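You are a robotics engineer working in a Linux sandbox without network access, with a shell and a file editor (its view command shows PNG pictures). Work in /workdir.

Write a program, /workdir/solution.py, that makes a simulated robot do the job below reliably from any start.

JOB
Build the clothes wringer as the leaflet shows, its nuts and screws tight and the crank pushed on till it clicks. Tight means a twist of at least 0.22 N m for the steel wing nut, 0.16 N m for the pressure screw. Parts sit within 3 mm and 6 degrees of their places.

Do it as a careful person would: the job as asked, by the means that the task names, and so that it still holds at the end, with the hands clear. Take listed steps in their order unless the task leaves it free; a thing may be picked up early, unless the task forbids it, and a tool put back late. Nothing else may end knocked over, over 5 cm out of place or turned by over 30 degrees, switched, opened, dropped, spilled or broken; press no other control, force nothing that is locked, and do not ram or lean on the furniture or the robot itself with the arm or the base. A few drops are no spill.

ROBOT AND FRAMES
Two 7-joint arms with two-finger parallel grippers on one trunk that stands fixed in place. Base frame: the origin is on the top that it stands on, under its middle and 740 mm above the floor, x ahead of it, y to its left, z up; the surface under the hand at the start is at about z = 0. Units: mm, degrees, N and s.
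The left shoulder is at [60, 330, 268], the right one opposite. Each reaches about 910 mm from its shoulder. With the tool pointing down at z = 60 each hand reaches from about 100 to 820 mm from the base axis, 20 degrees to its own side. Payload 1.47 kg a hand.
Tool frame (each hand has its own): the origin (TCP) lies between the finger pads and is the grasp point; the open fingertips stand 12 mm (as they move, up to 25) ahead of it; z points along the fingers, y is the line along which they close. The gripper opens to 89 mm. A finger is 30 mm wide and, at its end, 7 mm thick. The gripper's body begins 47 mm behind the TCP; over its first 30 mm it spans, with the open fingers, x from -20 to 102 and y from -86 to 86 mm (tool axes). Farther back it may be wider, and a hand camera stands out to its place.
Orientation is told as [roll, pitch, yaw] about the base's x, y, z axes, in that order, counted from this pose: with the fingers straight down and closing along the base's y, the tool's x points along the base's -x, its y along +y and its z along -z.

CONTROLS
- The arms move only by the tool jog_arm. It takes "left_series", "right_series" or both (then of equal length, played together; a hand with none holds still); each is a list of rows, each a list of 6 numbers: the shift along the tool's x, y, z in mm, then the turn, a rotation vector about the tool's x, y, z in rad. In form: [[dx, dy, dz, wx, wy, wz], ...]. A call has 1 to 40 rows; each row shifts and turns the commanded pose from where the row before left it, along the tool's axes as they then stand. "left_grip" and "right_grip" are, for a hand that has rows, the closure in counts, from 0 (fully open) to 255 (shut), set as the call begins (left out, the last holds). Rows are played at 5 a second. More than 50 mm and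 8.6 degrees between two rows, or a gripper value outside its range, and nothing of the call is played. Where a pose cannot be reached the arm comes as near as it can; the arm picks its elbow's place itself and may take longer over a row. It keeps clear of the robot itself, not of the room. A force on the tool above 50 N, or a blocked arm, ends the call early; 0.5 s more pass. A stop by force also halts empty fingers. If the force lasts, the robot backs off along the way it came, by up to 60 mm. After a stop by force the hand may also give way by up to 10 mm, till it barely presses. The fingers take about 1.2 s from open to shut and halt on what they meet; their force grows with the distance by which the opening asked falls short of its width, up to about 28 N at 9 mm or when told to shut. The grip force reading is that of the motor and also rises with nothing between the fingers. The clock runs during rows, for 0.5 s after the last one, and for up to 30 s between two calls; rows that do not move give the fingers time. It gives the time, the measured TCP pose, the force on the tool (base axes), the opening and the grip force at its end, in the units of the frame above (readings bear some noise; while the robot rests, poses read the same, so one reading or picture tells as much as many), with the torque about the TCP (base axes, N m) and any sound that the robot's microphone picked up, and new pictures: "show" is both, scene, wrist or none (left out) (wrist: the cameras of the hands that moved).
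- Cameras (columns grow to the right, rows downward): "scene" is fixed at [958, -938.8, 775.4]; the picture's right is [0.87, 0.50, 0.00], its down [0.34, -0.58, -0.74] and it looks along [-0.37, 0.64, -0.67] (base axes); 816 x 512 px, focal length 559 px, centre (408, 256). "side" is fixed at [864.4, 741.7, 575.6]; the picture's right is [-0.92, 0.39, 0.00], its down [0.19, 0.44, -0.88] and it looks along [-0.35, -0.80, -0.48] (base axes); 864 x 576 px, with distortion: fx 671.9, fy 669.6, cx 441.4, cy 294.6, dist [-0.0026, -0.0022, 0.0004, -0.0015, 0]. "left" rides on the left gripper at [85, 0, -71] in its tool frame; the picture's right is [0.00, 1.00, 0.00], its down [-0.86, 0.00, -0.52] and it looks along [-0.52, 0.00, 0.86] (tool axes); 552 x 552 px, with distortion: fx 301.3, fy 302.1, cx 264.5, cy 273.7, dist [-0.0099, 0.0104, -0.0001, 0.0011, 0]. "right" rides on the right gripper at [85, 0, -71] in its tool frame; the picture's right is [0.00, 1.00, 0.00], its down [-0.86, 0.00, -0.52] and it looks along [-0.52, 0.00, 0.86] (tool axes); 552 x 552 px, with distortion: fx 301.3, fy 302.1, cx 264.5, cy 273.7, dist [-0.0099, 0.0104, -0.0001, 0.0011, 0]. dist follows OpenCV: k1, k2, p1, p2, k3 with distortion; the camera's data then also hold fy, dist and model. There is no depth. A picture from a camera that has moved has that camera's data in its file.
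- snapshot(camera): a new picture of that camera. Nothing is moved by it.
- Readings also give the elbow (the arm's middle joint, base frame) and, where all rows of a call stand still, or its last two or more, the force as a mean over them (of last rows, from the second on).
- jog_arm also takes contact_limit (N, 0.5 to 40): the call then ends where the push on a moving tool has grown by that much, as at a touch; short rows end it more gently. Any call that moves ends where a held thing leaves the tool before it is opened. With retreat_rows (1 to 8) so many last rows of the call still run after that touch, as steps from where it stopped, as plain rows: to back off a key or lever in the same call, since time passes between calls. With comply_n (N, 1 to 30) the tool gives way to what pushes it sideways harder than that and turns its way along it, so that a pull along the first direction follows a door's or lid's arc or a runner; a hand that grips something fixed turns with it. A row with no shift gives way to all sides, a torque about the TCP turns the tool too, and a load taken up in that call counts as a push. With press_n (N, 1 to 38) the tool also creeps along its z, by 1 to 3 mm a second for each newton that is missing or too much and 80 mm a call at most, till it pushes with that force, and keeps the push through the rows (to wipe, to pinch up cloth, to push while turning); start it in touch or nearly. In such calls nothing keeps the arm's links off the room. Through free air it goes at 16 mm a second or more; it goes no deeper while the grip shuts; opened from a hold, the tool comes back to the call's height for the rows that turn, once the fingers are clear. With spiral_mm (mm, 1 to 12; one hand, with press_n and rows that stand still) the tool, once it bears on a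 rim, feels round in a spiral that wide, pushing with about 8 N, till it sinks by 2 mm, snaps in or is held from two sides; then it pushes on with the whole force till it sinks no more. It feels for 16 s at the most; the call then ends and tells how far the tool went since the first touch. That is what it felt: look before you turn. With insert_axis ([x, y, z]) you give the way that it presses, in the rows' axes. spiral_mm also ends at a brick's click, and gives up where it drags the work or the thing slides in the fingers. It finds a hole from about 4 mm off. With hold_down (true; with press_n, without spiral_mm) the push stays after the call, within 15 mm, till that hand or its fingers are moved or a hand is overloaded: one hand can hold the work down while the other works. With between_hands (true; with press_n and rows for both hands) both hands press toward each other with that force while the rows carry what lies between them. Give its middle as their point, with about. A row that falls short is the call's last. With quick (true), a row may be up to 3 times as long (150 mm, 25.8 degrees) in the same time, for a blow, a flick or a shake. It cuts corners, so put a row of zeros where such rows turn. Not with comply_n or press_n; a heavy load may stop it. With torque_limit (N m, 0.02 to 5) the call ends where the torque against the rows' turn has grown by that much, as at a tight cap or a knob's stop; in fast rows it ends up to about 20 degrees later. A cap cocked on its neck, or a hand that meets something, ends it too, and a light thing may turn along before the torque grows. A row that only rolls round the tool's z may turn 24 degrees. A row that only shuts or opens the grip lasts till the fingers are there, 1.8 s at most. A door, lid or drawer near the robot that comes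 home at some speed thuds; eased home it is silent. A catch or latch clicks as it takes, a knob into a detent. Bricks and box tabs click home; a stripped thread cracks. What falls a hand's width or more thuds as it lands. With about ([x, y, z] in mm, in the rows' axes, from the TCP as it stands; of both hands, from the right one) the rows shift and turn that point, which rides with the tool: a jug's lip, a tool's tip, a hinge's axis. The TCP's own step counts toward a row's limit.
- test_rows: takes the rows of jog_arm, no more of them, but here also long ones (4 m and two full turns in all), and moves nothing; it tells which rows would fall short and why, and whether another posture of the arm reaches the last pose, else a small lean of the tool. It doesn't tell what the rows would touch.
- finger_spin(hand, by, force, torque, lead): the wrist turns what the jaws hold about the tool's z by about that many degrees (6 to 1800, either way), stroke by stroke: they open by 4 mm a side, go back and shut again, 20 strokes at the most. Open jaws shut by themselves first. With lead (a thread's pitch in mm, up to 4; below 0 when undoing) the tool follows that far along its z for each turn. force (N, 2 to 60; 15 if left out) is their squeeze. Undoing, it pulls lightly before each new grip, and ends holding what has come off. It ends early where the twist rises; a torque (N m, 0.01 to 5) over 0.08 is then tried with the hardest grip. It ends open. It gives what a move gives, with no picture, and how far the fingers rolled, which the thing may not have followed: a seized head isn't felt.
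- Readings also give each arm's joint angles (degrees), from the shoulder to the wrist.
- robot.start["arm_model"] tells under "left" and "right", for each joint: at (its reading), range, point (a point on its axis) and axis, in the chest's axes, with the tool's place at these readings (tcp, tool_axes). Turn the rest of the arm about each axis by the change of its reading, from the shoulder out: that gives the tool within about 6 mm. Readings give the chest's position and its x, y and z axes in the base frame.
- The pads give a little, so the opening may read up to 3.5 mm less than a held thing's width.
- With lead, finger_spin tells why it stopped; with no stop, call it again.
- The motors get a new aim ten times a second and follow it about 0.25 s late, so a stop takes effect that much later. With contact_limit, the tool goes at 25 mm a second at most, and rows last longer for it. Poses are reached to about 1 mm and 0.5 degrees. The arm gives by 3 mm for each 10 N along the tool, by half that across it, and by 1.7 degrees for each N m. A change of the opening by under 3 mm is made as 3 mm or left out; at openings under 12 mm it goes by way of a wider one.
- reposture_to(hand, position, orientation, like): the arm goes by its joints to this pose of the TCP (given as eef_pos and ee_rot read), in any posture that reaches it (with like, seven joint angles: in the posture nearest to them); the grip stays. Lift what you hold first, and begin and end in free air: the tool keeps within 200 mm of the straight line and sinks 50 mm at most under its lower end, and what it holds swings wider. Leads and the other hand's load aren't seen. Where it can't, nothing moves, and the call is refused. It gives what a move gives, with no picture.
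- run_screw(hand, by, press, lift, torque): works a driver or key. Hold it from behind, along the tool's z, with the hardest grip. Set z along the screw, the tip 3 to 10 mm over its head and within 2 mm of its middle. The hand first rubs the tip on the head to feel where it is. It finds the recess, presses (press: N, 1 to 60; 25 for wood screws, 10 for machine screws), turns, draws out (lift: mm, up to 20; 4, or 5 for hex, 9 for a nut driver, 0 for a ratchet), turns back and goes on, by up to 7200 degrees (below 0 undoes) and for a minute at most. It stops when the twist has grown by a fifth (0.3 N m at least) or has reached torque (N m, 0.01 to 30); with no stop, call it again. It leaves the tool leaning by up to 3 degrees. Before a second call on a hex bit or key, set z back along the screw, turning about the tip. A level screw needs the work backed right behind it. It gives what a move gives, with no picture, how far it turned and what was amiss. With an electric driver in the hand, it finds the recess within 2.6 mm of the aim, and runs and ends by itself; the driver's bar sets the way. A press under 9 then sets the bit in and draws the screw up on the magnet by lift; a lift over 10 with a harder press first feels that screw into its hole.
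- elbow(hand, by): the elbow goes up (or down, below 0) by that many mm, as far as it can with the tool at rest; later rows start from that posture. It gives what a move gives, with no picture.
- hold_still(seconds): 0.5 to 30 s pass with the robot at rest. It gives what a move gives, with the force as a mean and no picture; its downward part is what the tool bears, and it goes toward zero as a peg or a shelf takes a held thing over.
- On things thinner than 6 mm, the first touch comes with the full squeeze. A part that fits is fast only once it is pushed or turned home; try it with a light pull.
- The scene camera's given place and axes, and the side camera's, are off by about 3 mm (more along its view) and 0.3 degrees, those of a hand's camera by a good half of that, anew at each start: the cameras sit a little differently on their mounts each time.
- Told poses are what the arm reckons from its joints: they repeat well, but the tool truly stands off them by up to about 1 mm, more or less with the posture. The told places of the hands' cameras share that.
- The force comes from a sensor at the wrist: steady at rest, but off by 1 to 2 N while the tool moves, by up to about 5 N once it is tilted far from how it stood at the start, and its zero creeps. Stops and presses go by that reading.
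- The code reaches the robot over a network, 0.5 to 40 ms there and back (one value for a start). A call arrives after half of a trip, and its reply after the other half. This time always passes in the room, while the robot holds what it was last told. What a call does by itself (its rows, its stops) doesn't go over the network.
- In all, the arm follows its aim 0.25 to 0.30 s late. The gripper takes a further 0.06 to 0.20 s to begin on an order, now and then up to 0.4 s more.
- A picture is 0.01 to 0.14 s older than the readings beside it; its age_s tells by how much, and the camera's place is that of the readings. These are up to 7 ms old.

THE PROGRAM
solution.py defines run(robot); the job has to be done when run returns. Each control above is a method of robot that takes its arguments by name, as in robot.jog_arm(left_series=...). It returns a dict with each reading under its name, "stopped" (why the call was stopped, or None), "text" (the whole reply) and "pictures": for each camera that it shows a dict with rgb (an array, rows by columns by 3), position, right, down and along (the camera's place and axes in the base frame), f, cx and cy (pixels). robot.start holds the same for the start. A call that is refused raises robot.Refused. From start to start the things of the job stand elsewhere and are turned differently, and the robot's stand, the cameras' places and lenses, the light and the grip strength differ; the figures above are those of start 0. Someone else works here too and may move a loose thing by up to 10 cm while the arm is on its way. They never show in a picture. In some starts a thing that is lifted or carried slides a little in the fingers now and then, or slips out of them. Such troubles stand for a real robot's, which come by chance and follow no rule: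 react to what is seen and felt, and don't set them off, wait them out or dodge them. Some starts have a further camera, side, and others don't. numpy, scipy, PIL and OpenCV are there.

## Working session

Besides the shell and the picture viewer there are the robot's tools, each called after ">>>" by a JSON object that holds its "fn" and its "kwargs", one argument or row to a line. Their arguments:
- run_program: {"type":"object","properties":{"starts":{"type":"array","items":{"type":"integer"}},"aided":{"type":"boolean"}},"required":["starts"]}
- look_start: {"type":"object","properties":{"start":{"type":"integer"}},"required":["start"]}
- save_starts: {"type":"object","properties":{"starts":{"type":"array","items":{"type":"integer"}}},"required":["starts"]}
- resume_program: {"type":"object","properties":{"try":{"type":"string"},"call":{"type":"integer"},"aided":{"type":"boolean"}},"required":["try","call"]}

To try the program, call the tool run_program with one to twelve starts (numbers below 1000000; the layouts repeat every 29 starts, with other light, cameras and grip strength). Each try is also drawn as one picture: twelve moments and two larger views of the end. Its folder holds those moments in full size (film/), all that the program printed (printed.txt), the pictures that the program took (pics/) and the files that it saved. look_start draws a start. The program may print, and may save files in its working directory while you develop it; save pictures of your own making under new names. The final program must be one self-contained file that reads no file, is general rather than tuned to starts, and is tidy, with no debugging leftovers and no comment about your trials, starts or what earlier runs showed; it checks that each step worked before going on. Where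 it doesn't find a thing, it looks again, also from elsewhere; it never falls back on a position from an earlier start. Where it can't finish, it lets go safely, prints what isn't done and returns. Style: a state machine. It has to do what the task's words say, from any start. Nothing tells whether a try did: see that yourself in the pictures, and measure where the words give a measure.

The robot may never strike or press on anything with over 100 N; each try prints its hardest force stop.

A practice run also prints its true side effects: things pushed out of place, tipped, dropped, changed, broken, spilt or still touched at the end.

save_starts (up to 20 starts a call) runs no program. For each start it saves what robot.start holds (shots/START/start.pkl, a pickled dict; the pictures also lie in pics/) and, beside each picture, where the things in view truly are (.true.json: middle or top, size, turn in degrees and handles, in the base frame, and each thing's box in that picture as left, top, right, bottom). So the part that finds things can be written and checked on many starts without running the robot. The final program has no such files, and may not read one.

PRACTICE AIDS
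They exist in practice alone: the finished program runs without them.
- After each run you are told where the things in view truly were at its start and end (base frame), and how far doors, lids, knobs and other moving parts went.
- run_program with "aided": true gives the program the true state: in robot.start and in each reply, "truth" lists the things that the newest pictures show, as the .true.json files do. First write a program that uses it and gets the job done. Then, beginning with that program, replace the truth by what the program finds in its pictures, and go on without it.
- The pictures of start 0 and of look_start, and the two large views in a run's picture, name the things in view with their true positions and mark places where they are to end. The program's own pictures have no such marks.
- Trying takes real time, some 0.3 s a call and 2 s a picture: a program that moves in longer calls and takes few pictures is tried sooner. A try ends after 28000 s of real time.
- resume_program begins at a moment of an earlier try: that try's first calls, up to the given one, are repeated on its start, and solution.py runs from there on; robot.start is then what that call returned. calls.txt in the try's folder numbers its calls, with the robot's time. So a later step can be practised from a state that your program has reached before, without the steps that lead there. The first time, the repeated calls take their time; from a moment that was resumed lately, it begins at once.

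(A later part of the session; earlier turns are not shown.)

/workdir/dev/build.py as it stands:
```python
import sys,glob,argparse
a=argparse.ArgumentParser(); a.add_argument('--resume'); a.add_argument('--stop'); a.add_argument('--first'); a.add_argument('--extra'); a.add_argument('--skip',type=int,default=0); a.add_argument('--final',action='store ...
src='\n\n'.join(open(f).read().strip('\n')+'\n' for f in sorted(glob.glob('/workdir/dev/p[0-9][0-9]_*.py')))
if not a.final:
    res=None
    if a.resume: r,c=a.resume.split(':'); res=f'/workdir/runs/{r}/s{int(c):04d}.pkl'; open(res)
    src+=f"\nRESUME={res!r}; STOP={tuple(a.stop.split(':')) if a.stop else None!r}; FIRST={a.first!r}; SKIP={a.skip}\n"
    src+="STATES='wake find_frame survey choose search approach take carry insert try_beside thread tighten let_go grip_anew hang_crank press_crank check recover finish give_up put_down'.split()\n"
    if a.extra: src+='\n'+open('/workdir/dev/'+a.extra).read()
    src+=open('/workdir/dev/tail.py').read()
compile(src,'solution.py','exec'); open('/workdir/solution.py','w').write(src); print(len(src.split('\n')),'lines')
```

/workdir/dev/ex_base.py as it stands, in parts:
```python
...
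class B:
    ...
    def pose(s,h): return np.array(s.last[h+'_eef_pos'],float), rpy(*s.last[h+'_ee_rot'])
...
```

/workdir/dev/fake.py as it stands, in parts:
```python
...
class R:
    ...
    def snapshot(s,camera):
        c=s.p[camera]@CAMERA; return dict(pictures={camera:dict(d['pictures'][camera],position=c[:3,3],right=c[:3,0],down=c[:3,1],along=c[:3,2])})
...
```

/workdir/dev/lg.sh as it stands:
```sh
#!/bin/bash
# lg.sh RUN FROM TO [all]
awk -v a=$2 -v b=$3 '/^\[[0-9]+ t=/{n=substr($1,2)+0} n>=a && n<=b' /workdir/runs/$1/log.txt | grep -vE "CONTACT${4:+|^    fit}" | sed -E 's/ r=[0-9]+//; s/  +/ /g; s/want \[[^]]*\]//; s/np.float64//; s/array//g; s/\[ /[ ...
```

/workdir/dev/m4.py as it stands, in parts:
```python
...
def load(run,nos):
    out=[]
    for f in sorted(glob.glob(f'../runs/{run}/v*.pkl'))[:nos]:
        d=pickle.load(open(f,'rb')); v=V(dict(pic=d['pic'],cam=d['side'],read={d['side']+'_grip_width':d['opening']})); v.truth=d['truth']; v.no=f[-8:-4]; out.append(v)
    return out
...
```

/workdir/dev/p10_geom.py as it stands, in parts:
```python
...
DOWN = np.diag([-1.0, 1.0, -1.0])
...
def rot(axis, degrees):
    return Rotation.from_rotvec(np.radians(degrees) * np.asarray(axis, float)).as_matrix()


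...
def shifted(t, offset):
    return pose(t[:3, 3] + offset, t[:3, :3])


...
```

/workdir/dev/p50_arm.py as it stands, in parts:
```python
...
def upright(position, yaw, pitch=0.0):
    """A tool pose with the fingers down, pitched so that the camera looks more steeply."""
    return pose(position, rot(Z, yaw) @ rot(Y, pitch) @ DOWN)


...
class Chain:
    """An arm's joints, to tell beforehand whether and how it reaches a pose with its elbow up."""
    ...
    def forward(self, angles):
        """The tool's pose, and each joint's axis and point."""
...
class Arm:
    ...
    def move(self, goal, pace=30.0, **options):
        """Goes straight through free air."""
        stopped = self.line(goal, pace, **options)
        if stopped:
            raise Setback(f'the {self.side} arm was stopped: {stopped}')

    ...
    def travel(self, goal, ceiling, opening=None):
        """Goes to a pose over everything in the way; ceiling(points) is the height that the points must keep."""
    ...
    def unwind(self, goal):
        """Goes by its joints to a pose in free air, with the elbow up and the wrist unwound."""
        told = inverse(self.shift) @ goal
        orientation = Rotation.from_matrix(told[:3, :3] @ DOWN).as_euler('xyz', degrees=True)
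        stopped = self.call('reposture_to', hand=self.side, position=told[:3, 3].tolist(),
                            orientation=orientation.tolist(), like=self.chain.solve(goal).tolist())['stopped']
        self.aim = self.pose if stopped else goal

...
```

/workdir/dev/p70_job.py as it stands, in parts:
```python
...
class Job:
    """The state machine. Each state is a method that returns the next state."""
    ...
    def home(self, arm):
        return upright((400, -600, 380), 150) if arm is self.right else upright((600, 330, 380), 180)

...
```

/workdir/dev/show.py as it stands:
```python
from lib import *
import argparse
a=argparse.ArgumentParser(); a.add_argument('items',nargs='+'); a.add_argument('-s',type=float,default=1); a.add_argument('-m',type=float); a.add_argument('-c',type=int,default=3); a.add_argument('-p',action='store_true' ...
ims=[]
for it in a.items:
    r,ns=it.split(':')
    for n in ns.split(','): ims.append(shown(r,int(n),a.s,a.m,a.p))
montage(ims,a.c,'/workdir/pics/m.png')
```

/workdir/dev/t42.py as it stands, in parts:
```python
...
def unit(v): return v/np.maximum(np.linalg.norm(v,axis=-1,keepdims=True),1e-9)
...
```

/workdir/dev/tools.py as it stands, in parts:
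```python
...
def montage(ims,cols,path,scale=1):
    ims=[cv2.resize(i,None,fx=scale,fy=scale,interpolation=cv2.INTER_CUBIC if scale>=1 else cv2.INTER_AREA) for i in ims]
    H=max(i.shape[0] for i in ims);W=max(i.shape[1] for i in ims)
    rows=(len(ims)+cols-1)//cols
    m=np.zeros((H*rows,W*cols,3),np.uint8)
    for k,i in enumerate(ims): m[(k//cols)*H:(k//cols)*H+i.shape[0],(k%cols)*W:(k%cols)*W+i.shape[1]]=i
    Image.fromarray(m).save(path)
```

View /workdir/pics/leaf.png

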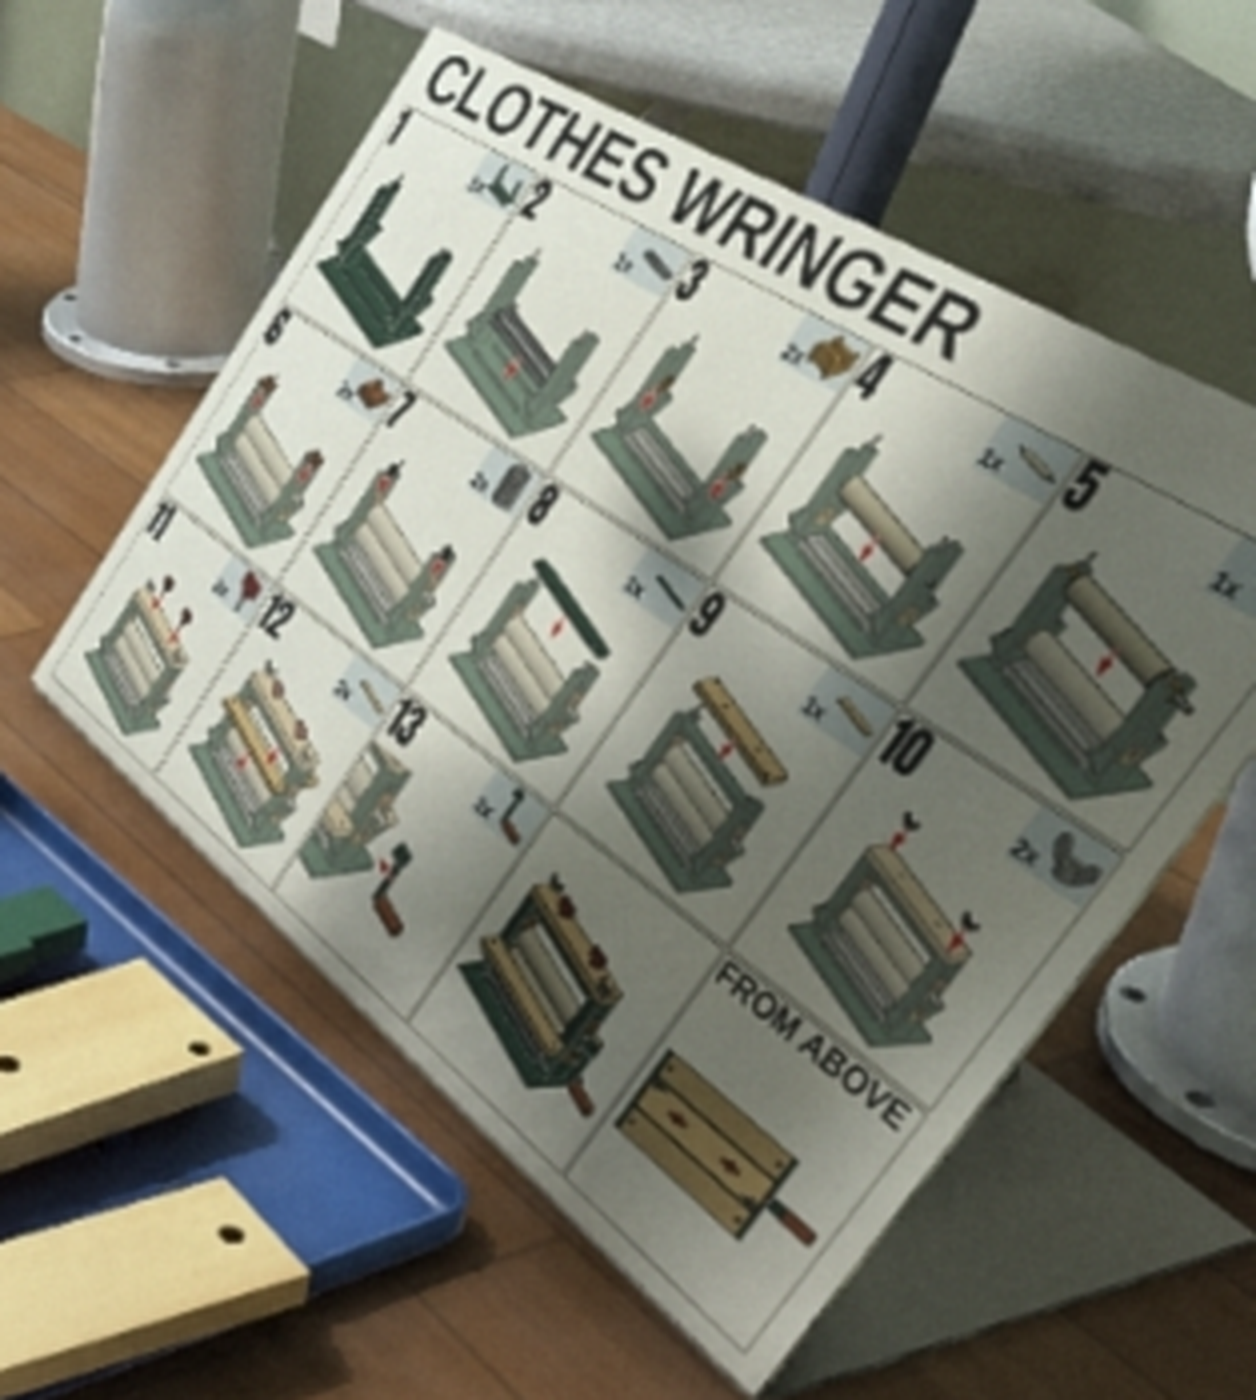

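```bash
cd /workdir/dev; python show.py 019_start20:776,778,784,786,801,821 -s 1.0 -c 3; ./lg.sh 019_start20 830 1010 | grep -E "STOP|fit|Setback|carry" | cut -c1-120 | head -70
```

```text
 STOP t1574 h 15.3/15.2 off [0.2 -0.3 -0.]  F [-0.1 -0.6 0.9] T [-0.03 -0.01 -0.03] 
 STOP t1582 h 15.3/15.1 off [3.8 0.1 -0.]  F [-0.4 -0.7 1.2] T [-0.05 0.01 -0.02] 
 fit v842 crank d [0.01 0.02 0. 0.03 -0.04 0.04] like 0.73
 fit v842 crank d [0.01 0. 0.01 0.02 -0.07 0.06] like 0.72
 STOP t1592 h 15.2/15.0 off [-0.9 1. -0.]  F [0.6 -0. 1.4] T [-0.06 0.01 -0.04] 
 STOP t1600 h 15.2/15.0 off [2.2 -0.4 -0.]  F [0.3 -0.4 1.3] T [-0.04 -0.02 0.01] 
Setback: the crank does not go in
[859 t=1608] carry: crank (10.8, ([0.5 , 0.7 , -0.8 , -0.11, 0.09, -0.05]))
 fit v861 crank d [0.01 0.04 0.08 -0.04 -0.11 0.02] like 0.72
 fit v861 crank d [0.01 0.01 0.09 -0.09 -0.19 0.02] like 0.72
 fit v861 frame d [-0.25 0.68 -0.08 0.04 0.06 -0.05] like 0.38
 fit v863 crank d [-0.01 0.01 -0.1 0.06 0.03 -0.01] like 0.75
 fit v863 crank d [-0.01 0.02 -0.1 0.08 0.05 -0.02] like 0.75
 fit v863 frame d [-0.4 0.71 -0.17 0.02 0.05 -0.07] like 0.41
 STOP t1619 h 14.9/14.7 off [-0.4 0.4 -0.]  F [-0.3 -0.3 0.6] T [-0.04 0.02 -0.05] 
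 STOP t1628 h 14.8/14.6 off [0.7 -0.1 -0.]  F [0.8 0.1 1.6] T [-0.06 -0.04 0.09] 
 fit v877 crank d [0.04 1.97 0.18 -1.46 -0.15 -0.01] like 0.74
 fit v877 crank d [0.04 2.04 0.2 -1.62 -0.32 -0.05] like 0.74
 STOP t1636 h 14.9/14.7 off [-0. 1.8 -0.]  F [-0.1 -0.4 0.7] T [-0.05 0.01 -0.01] 
 STOP t1644 h 14.8/14.7 off [1.1 0.1 -0.]  F [-0.7 -0. 0.4] T [-0.02 -0.01 -0.08] 
 STOP t1651 h 14.6/14.5 off [1.8 -0.3 -0.]  F [-0.1 -0.5 0.4] T [0. -0.03 0.01] 
 fit v897 crank d [0.04 2.15 0.18 -1.44 -0.08 0.01] like 0.75
 fit v897 crank d [0.05 2.32 0.15 -1.56 -0.26 -0.09] like 0.75
 STOP t1660 h 14.6/14.5 off [0.8 -1.4 -0.]  F [0. -0.6 1.] T [-0.06 0.04 0.01] 
 STOP t1669 h 14.6/14.4 off [1.7 1.7 -0.]  F [-0. -0.6 0.7] T [-0.04 0.01 0.] 
 STOP t1677 h 14.7/14.4 off [-1.3 0.8 -0.]  F [-0.2 -0.6 0.6] T [-0.05 0.04 -0.01] 
 fit v919 crank d [0.08 2.07 0.28 -1.51 -0.07 0.07] like 0.73
 fit v919 crank d [0.09 2.15 0.25 -1.65 -0.28 0.08] like 0.73
 STOP t1686 h 14.8/14.8 off [1.9 0. -0.]  F [-0.4 -0.7 0.9] T [-0.07 0.03 -0.05] 
 STOP t1695 h 14.6/14.5 off [-0.6 0.8 -0.]  F [0.2 -0.4 1.2] T [-0.06 -0. -0.03] 
Setback: the crank does not go in
[935 t=1701] carry: crank (10.8, ([0.4 , 0.6 , -0.4 , -0.1 , 0.12, -0.04]))
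 fit v939 crank d [0.11 2.02 0.11 -1.38 -0.13 0.07] like 0.75
 fit v939 crank d [0.1 2.11 0.13 -1.5 -0.25 0.04] like 0.75
 fit v939 frame d [-0.11 0.41 -0.12 -0.02 0.03 -0.03] like 0.33
 fit v941 crank d [-0.03 0.12 0.1 -0.18 -0.08 -0.05] like 0.76
 fit v941 crank d [-0.04 0.12 0.12 -0.24 -0.14 -0.05] like 0.77
 fit v941 frame d [-0.13 0.76 -0.18 0.02 0.03 -0.22] like 0.34
 STOP t1714 h 14.3/14.3 off [-0.4 0.1 0.]  F [-0.1 -0.5 1.4] T [-0.04 -0.03 -0.05] 
 STOP t1722 h 14.3/14.1 off [1.1 -0.3 0.]  F [0. -0.4 0.9] T [-0.05 0. -0.02] 
 fit v955 crank d [0.01 0.06 -0.01 0.02 0.03 0.04] like 0.75
 fit v955 crank d [0.01 -0.01 0.03 0. 0.05 0.07] like 0.75
 STOP t1731 h 14.3/14.3 off [1. 1.6 0.]  F [-0.2 -0.4 0.4] T [0.02 -0.08 -0.03] 
 STOP t1739 h 14.0/14.1 off [1.6 1. 0.]  F [-0.1 -0.5 0.9] T [-0.03 -0.02 -0.05] 
 STOP t1747 h 14.3/14.3 off [2.3 0.5 0.]  F [-0.3 -0.5 0.8] T [-0.03 -0.02 -0.06] 
 fit v975 crank d [0.01 0.19 -0.07 0.07 0.1 0.01] like 0.74
 fit v975 crank d [0.01 0.17 -0.06 0.09 0.15 0.] like 0.74
 STOP t1754 h 14.2/14.1 off [2.1 -0.6 0.]  F [-0.4 -0.3 0.6] T [-0. -0.03 -0.06] 
 STOP t1762 h 14.2/14.1 off [3.3 -0.5 0.]  F [-0.2 -0.7 0.9] T [-0.01 -0.03 -0.05] 
 STOP t1769 h 14.5/14.2 off [4.4 0.6 0.]  F [-0.7 -0.5 0.3] T [0.01 -0.04 -0.05] 
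 fit v995 crank d [0. 0.07 0.03 -0.05 0.06 0.02] like 0.77
 fit v995 crank d [-0. 0.06 0.04 -0.04 0.09 0.04] like 0.77
 STOP t1778 h 14.1/14.0 off [2.9 1. 0.]  F [-0.2 -0.4 1.] T [-0.02 -0.03 -0.05] 
 STOP t1786 h 14.3/14.2 off [5.7 1.8 0.]  F [-0. -1. 1.2] T [-0.05 -0.02 -0.01] 
Setback: the crank does not go in
```

View /workdir/pics/m.png

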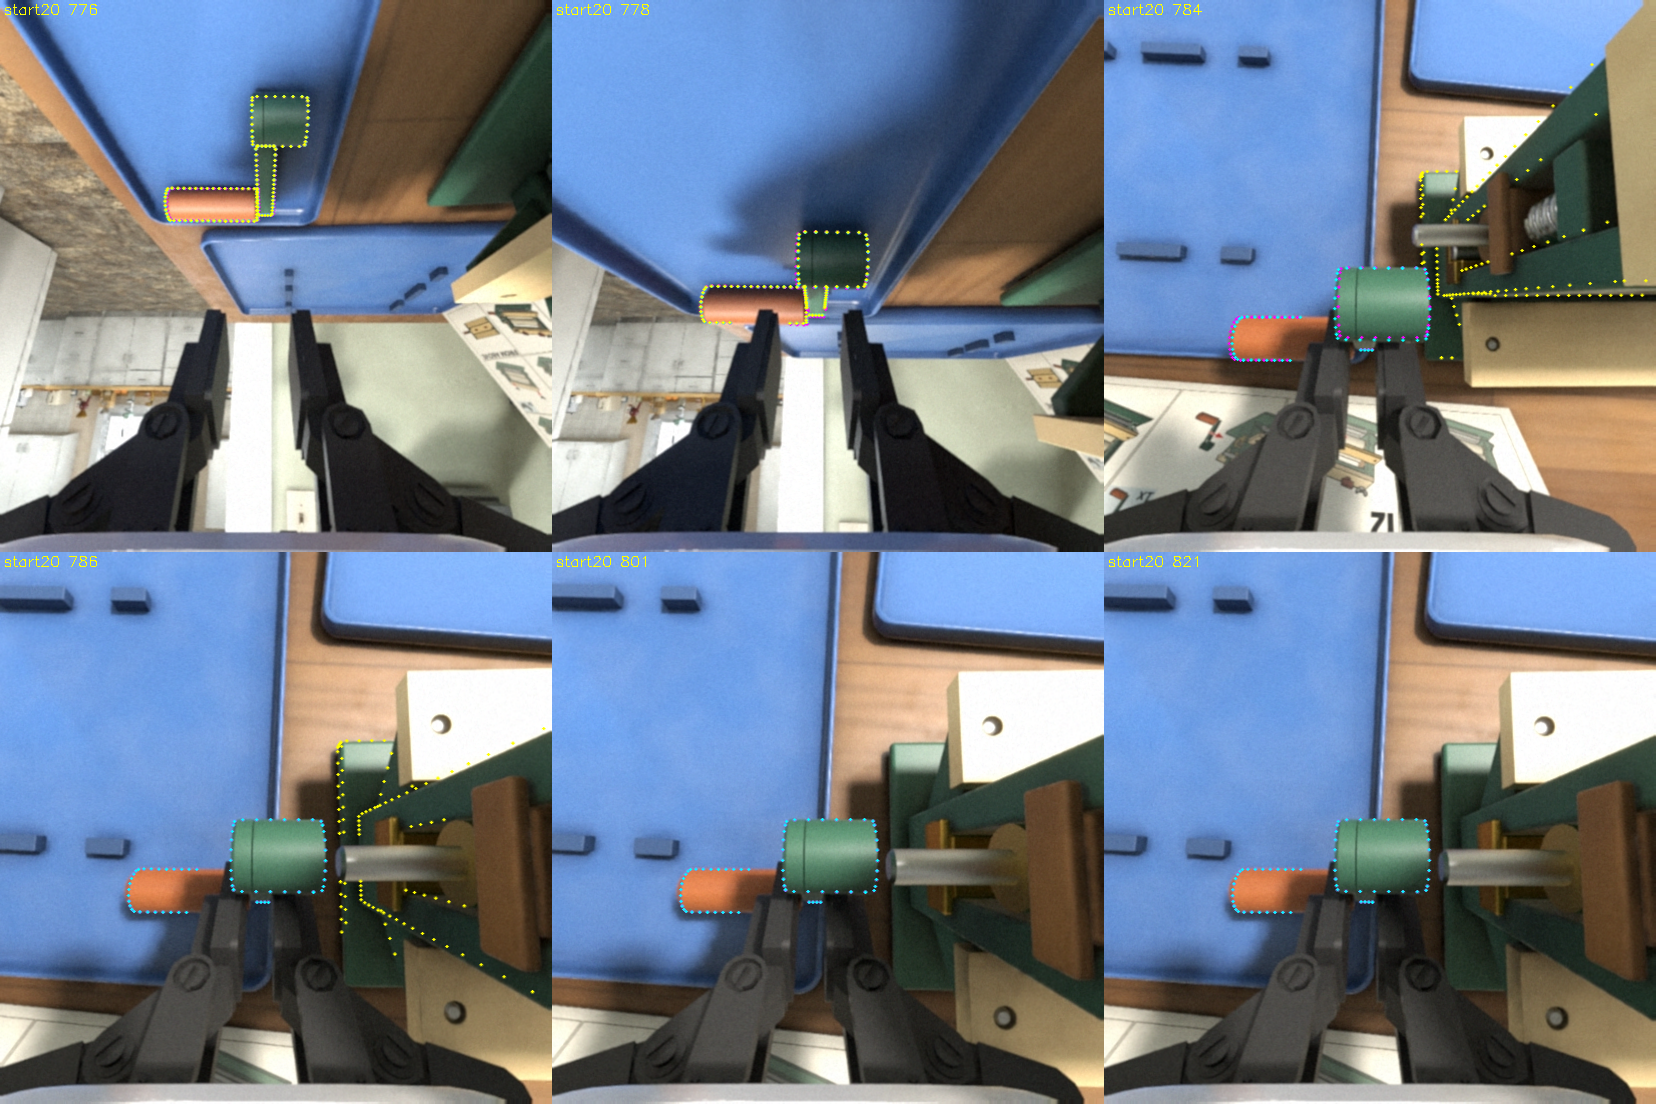

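```bash
cd /workdir; ls shots | head -40 | tr '\n' ' '; python - <<'E'
import json,glob
d=json.load(open(glob.glob('/workdir/shots/1/pics/*scene*.true.json')[0]))
print(type(d)); 
for t in (d if isinstance(d,list) else d.get('things',d)): print(t)
E
cat start0/pics/000_side.json
```

```text
0 1 10 11 12 13 14 15 16 17 18 19 2 20 21 22 23 24 25 26 27 28 29 3 4 5 6 7 8 9 <class 'dict'>
{'name': 'wringer frame', 'centre': [446.0, -176.0, 104.0], 'size': [280.0, 150.0, 208.0], 'yaw': 87.0, 'tilt': 0, 'foot_top_z': [0.0, 208.0], 'box': [356, 130, 505, 295]}
{'name': 'drip pan', 'centre': [525.0, 43.0, 14.0], 'size': [208.0, 50.0, 20.0], 'yaw': -180.0, 'tilt': 0, 'foot_top_z': [4.0, 24.0], 'box': [437, 277, 535, 354]}
{'name': 'plain roller', 'centre': [531.0, -377.0, 24.0], 'size': [40.0, 40.0, 272.0], 'yaw': 90.0, 'tilt': 90, 'foot_top_z': [3.0, 45.0], 'box': [275, 190, 375, 244]}
{'name': 'crank roller', 'centre': [531.0, -449.0, 24.0], 'size': [40.0, 40.0, 299.0], 'yaw': 90.0, 'tilt': 90, 'foot_top_z': [3.0, 45.0], 'box': [249, 175, 363, 232]}
{'name': 'brass bearing', 'centre': [646.0, -518.0, 14.0], 'size': [33.0, 38.0, 20.0], 'yaw': 90.0, 'tilt': 0, 'foot_top_z': [4.0, 24.0], 'box': [235, 205, 260, 225]}
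{'name': 'saddle block', 'centre': [513.0, -510.0, 18.0], 'size': [33.0, 38.0, 28.0], 'yaw': -95.0, 'tilt': 0, 'foot_top_z': [4.0, 32.0], 'box': [289, 186, 311, 199]}
{'name': 'coil spring', 'centre': [603.0, -165.0, 16.0], 'size': [18.0, 18.0, 24.0], 'yaw': 93.0, 'tilt': 0, 'foot_top_z': [4.0, 28.0], 'box': [368, 271, 378, 286]}
{'name': 'feed board', 'centre': [531.0, -583.0, 20.0], 'size': [260.0, 44.0, 12.0], 'yaw': -180.0, 'tilt': 0, 'foot_top_z': [14.0, 26.0], 'box': [219, 159, 325, 210]}
{'name': 'brass bearing', 'centre': [571.0, -518.0, 14.0], 'size': [33.0, 38.0, 20.0], 'yaw': 90.0, 'tilt': 0, 'foot_top_z': [4.0, 24.0], 'box': [265, 192, 288, 209]}
{'name': 'saddle block', 'centre': [455.0, -521.0, 18.0], 'size': [33.0, 38.0, 28.0], 'yaw': 8.0, 'tilt': 0, 'foot_top_z': [4.0, 32.0], 'box': [307, 175, 328, 189]}
{'name': 'coil spring', 'centre': [663.0, -163.0, 16.0], 'size': [18.0, 18.0, 24.0], 'yaw': 93.0, 'tilt': 0, 'foot_top_z': [4.0, 28.0], 'box': [344, 287, 354, 301]}
{'name': 'feed board', 'centre': [592.0, 248.0, 19.0], 'size': [260.0, 44.0, 12.0], 'yaw': 0.0, 'tilt': 4, 'foot_top_z': [4.0, 34.0], 'box': [501, 349, 627, 463]}
{'name': 'pressure bar', 'centre': [525.0, 112.0, 20.0], 'size': [260.0, 32.0, 12.0], 'yaw': -180.0, 'tilt': 0, 'foot_top_z': [14.0, 26.0], 'box': [463, 290, 571, 379]}
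{'name': 'top beam', 'centre': [525.0, 181.0, 22.0], 'size': [260.0, 54.0, 16.0], 'yaw': -180.0, 'tilt': 0, 'foot_top_z': [14.0, 30.0], 'box': [491, 302, 615, 411]}
{'name': 'steel wing nut', 'centre': [668.0, -274.0, 14.0], 'size': [36.0, 16.0, 20.0], 'yaw': 93.0, 'tilt': 0, 'foot_top_z': [4.0, 24.0], 'box': [301, 261, 315, 276]}
{'name': 'pressure screw', 'centre': [610.0, -277.0, 29.0], 'size': [36.0, 16.0, 51.0], 'yaw': 93.0, 'tilt': 0, 'foot_top_z': [4.0, 55.0], 'box': [323, 235, 338, 253]}
{"position": [864.4, 741.7, 575.6], "right": [-0.9189, 0.3944, 0.0], "down": [0.1905, 0.4437, -0.8757], "along": [-0.3454, -0.8047, -0.4829], "f": 671.9, "cx": 441.4, "cy": 294.6, "fy": 669.6, "dist": [-0.0026, -0.0022, 0.0004, -0.0015, 0], "model": "radial", "age_s": 0.078}
```

View /workdir/runs/019_start27/film/11_1473s.png

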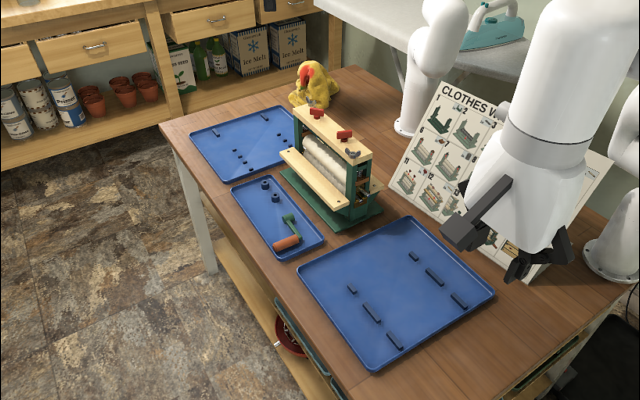

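```bash
cd /workdir/dev; cat > t47.py <<'E'
from lib import *
import sys
def links(ch,q):
    T,ax,pts=ch.forward(np.array(q)); w=pts[5]; a5,a6,a7=ax[4],ax[5],ax[6]
    out=[]
    def ring(c,a,r):
        u=unit(np.cross(a,(0.3,0.5,0.7))); v=np.cross(a,u); t=np.linspace(0,2*np.pi,40)
        return c+r*(np.outer(np.cos(t),u)+np.outer(np.sin(t),v))
    out+=[(ring(w-a5*172,a5,38),0),(ring(w-a6*98,a6,38),0),(ring(w-a6*38,a6,38),0)]
    out+=[(ring(w+a6*60,a6,38),1),(ring(pts[6]-a7*135,a7,38),1),(ring(pts[6],a7,38),1)]
    return out
ims=[]
for s in (0,1,2,3,5,7):
    d=pickle.load(open(f'/workdir/shots/{s}/start.pkl','rb'))
    chest=pose(d['chest position'],np.array(d['chest axes']).T)
    for cam in ('side','scene'):
        if cam not in d['pictures']: continue
        p=d['pictures'][cam]; im=cv2.resize(np.array(p['rgb']),None,fx=2,fy=2,interpolation=cv2.INTER_CUBIC)
        for side in ('left','right'):
            ch=Chain(d['arm_model'][side],chest)
            for P,c in links(ch,d[side+'_joint angles']):
                L=(P-p['position'])@np.array([p['right'],p['down'],p['along']]).T
                uv=(L[:,:2]/L[:,2:]*p['f']+(p['cx'],p['cy']))*2
                cv2.polylines(im,[uv.round().astype(np.int32)],False,[(255,0,0),(0,0,255)][c],1,cv2.LINE_AA)
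        ims.append(im[:600,300:1500])
montage(ims[:6],2,'/workdir/pics/m.png')
E
python t47.py
```

```text
(no output)
```

View /workdir/pics/m.png

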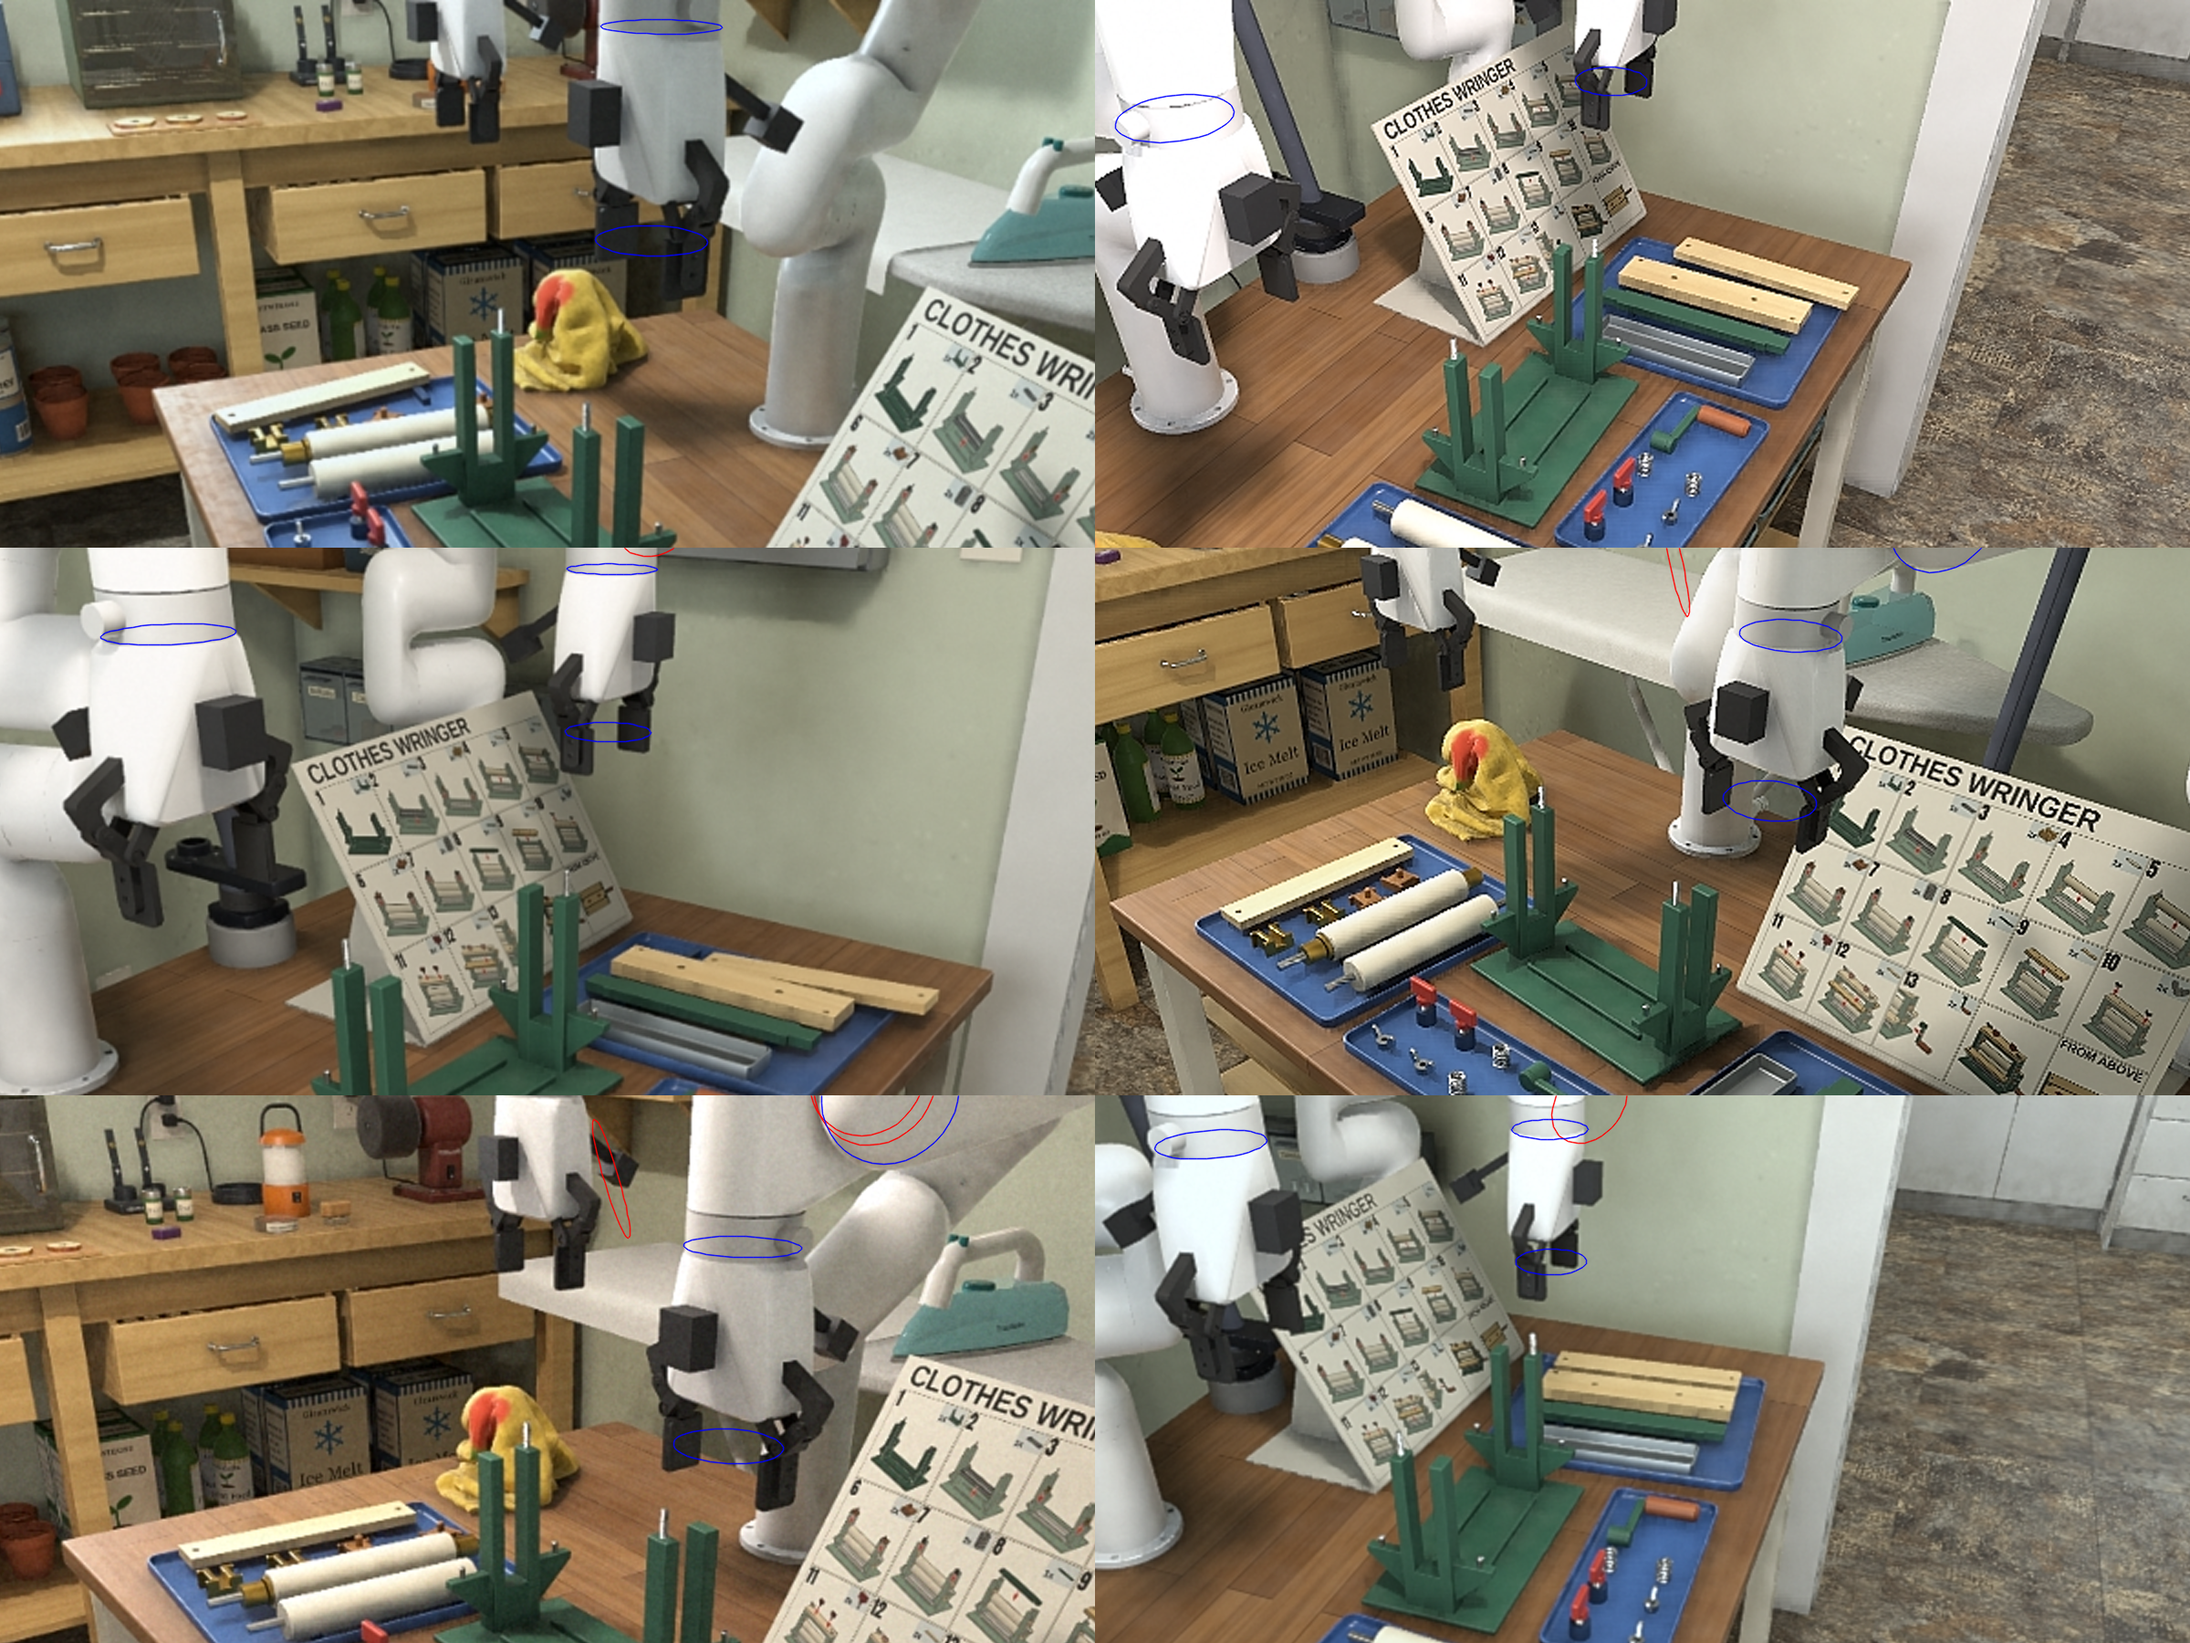

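```bash
cd /workdir/dev; cat > x5.py <<'E'
import pickle
def _w(s):
    out=[]
    for arm in (s.right, s.left):
        arm.move(shifted(arm.aim, Z * (390 - arm.aim[2, 3])), pace=45)
    s.left.unwind(s.home(s.left))
    s.right.unwind(upright((480, -500, 350), 180, 6))
    for g in (upright((520,-480,110),180), pose((520,-470,110),rot(X,35)@rot(Z,90)@DOWN), pose((520,-560,110),rot(X,-35)@rot(Z,180)@DOWN), pose((620,-470,110),rot(Y,-40)@rot(Z,180)@DOWN)):
        s.right.travel(g, lambda p: 60.0)
        out.append((dict(s.right.readings,pictures=None), {c: s.robot.snapshot(camera=c)['pictures'][c] for c in ('scene','side')}))
    pickle.dump(out,open('links.pkl','wb'))
Job.wake=_w
E
python build.py --extra x5.py
```

```text
2135 lines
```

>>> {"fn": "run_program", "kwargs": {
  "starts": [0]
}}

```text
start 0: the program ran to its end; ended at 25 s after 16 calls; force stops 0; side effects: none; picture: runs/020_start0/film.png
truly, at the start (base frame, mm): wringer frame middle [462.0, -173.0, 104.0], turned 94.0 degrees; drip pan middle [535.0, 45.0, 14.0], turned -178.0 degrees; plain roller middle [525.0, -376.0, 24.0], turned 90.0 degrees; crank roller middle [525.0, -448.0, 24.0], turned 90.0 degrees; brass bearing middle [640.0, -515.0, 14.0], turned 90.0 degrees; saddle block middle [508.0, -512.0, 18.0], turned -130.0 degrees; coil spring middle [605.0, -167.0, 16.0], turned 88.0 degrees; feed board middle [553.0, -598.0, 21.0], turned 12.0 degrees; brass bearing middle [565.0, -515.0, 14.0], turned 90.0 degrees; saddle block middle [387.0, -511.0, 18.0], turned 114.0 degrees; coil spring middle [665.0, -169.0, 16.0], turned 88.0 degrees; feed board middle [569.0, 269.0, 22.0], turned 178.0 degrees; pressure bar middle [532.0, 114.0, 20.0], turned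 -178.0 degrees; top beam middle [530.0, 183.0, 22.0], turned -178.0 degrees; steel wing nut middle [661.0, -281.0, 14.0], turned 88.0 degrees; pressure screw middle [603.0, -279.0, 29.0], turned 88.0 degrees
truly, at the end (base frame, mm): wringer frame middle [462.0, -173.0, 104.0], turned 94.0 degrees; drip pan middle [535.0, 45.0, 14.0], turned -178.0 degrees; plain roller middle [525.0, -376.0, 24.0], turned 90.0 degrees; crank roller middle [525.0, -448.0, 24.0], turned 90.0 degrees; brass bearing middle [640.0, -515.0, 14.0], turned 90.0 degrees; saddle block middle [508.0, -512.0, 18.0], turned -130.0 degrees; coil spring middle [605.0, -167.0, 16.0], turned 88.0 degrees; feed board middle [553.0, -598.0, 21.0], turned 12.0 degrees; brass bearing middle [565.0, -515.0, 14.0], turned 90.0 degrees; saddle block middle [387.0, -511.0, 18.0], turned 114.0 degrees; coil spring middle [665.0, -169.0, 16.0], turned 88.0 degrees; feed board middle [569.0, 269.0, 22.0], turned 178.0 degrees; pressure bar middle [532.0, 114.0, 20.0], turned -178.0 degrees; top beam middle [530.0, 183.0, 22.0], turned -178.0 degrees; steel wing nut middle [661.0, -281.0, 14.0], turned 88.0 degrees; pressure screw middle [603.0, -279.0, 29.0], turned 88.0 degrees
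END ('wake', 'drip pan') calls 16 t 24.6 real 61
```

```bash
cd /workdir/dev; cat > t47.py <<'E'
from lib import *
import sys
def links(ch,q):
    T,ax,pts=ch.forward(np.array(q)); w=pts[5]; a5,a6,a7=ax[4],ax[5],T[:3,2]
    out=[]
    def ring(c,a,r):
        u=unit(np.cross(a,(0.3,0.5,0.7))); v=np.cross(a,u); t=np.linspace(0,2*np.pi,40)
        return c+r*(np.outer(np.cos(t),u)+np.outer(np.sin(t),v))
    out+=[(ring(w-a5*172,a5,42),0),(ring(w-a6*98,a6,38),0),(ring(w-a6*38,a6,38),0)]
    out+=[(ring(w+a6*38,a6,38),1),(ring(T[:3,3]-a7*285,a7,38),1),(ring(T[:3,3]-a7*150,a7,38),1)]
    print(pts.round(),ax.round(2),T[:3,3])
    return out
ims=[]
for d,pics in pickle.load(open('/workdir/runs/020_start0/links.pkl','rb')):
    chest=pose(d['chest position'],np.array(d['chest axes']).T)
    for cam in ('side','scene'):
        p=pics[cam]; k=3 if cam=='side' else 1.5; im=cv2.resize(np.array(p['rgb']),None,fx=k,fy=k,interpolation=cv2.INTER_CUBIC)
        ch=Chain(d['arm_model']['right'],chest); al=[]
        for P,c in links(ch,d['right_joint angles']):
            L=(P-p['position'])@np.array([p['right'],p['down'],p['along']]).T
            uv=(L[:,:2]/L[:,2:]*p['f']+(p['cx'],p['cy']))*k; al.append(uv)
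            cv2.polylines(im,[uv.round().astype(np.int32)],False,[(255,0,0),(0,0,255)][c],1,cv2.LINE_AA)
        c=np.maximum(np.vstack(al).mean(0)-250,0).astype(int)
        ims.append(im[c[1]:c[1]+500,c[0]:c[0]+500])
montage(ims,4,'/workdir/pics/m.png')
E
python t47.py | head -16
```

```text
[[  60. -330.  268.]
 [  60. -330.  268.]
 [ 114. -355.  555.]
 [ 163. -371.  544.]
 [ 447. -458.  356.]
 [ 447. -458.  356.]
 [ 520. -480.  259.]] [[ 0.    0.    1.  ]
 [ 0.42  0.91  0.  ]
 [ 0.19 -0.09  0.98]
 [ 0.31  0.95  0.02]
 [ 0.68 -0.2  -0.71]
 [ 0.29  0.96 -0.  ]
 [ 0.   -0.   -1.  ]] [ 519.81 -480.31  109.41]
[[  60. -330.  268.]
 [  60. -330.  268.]
 [ 114. -355.  555.]
```

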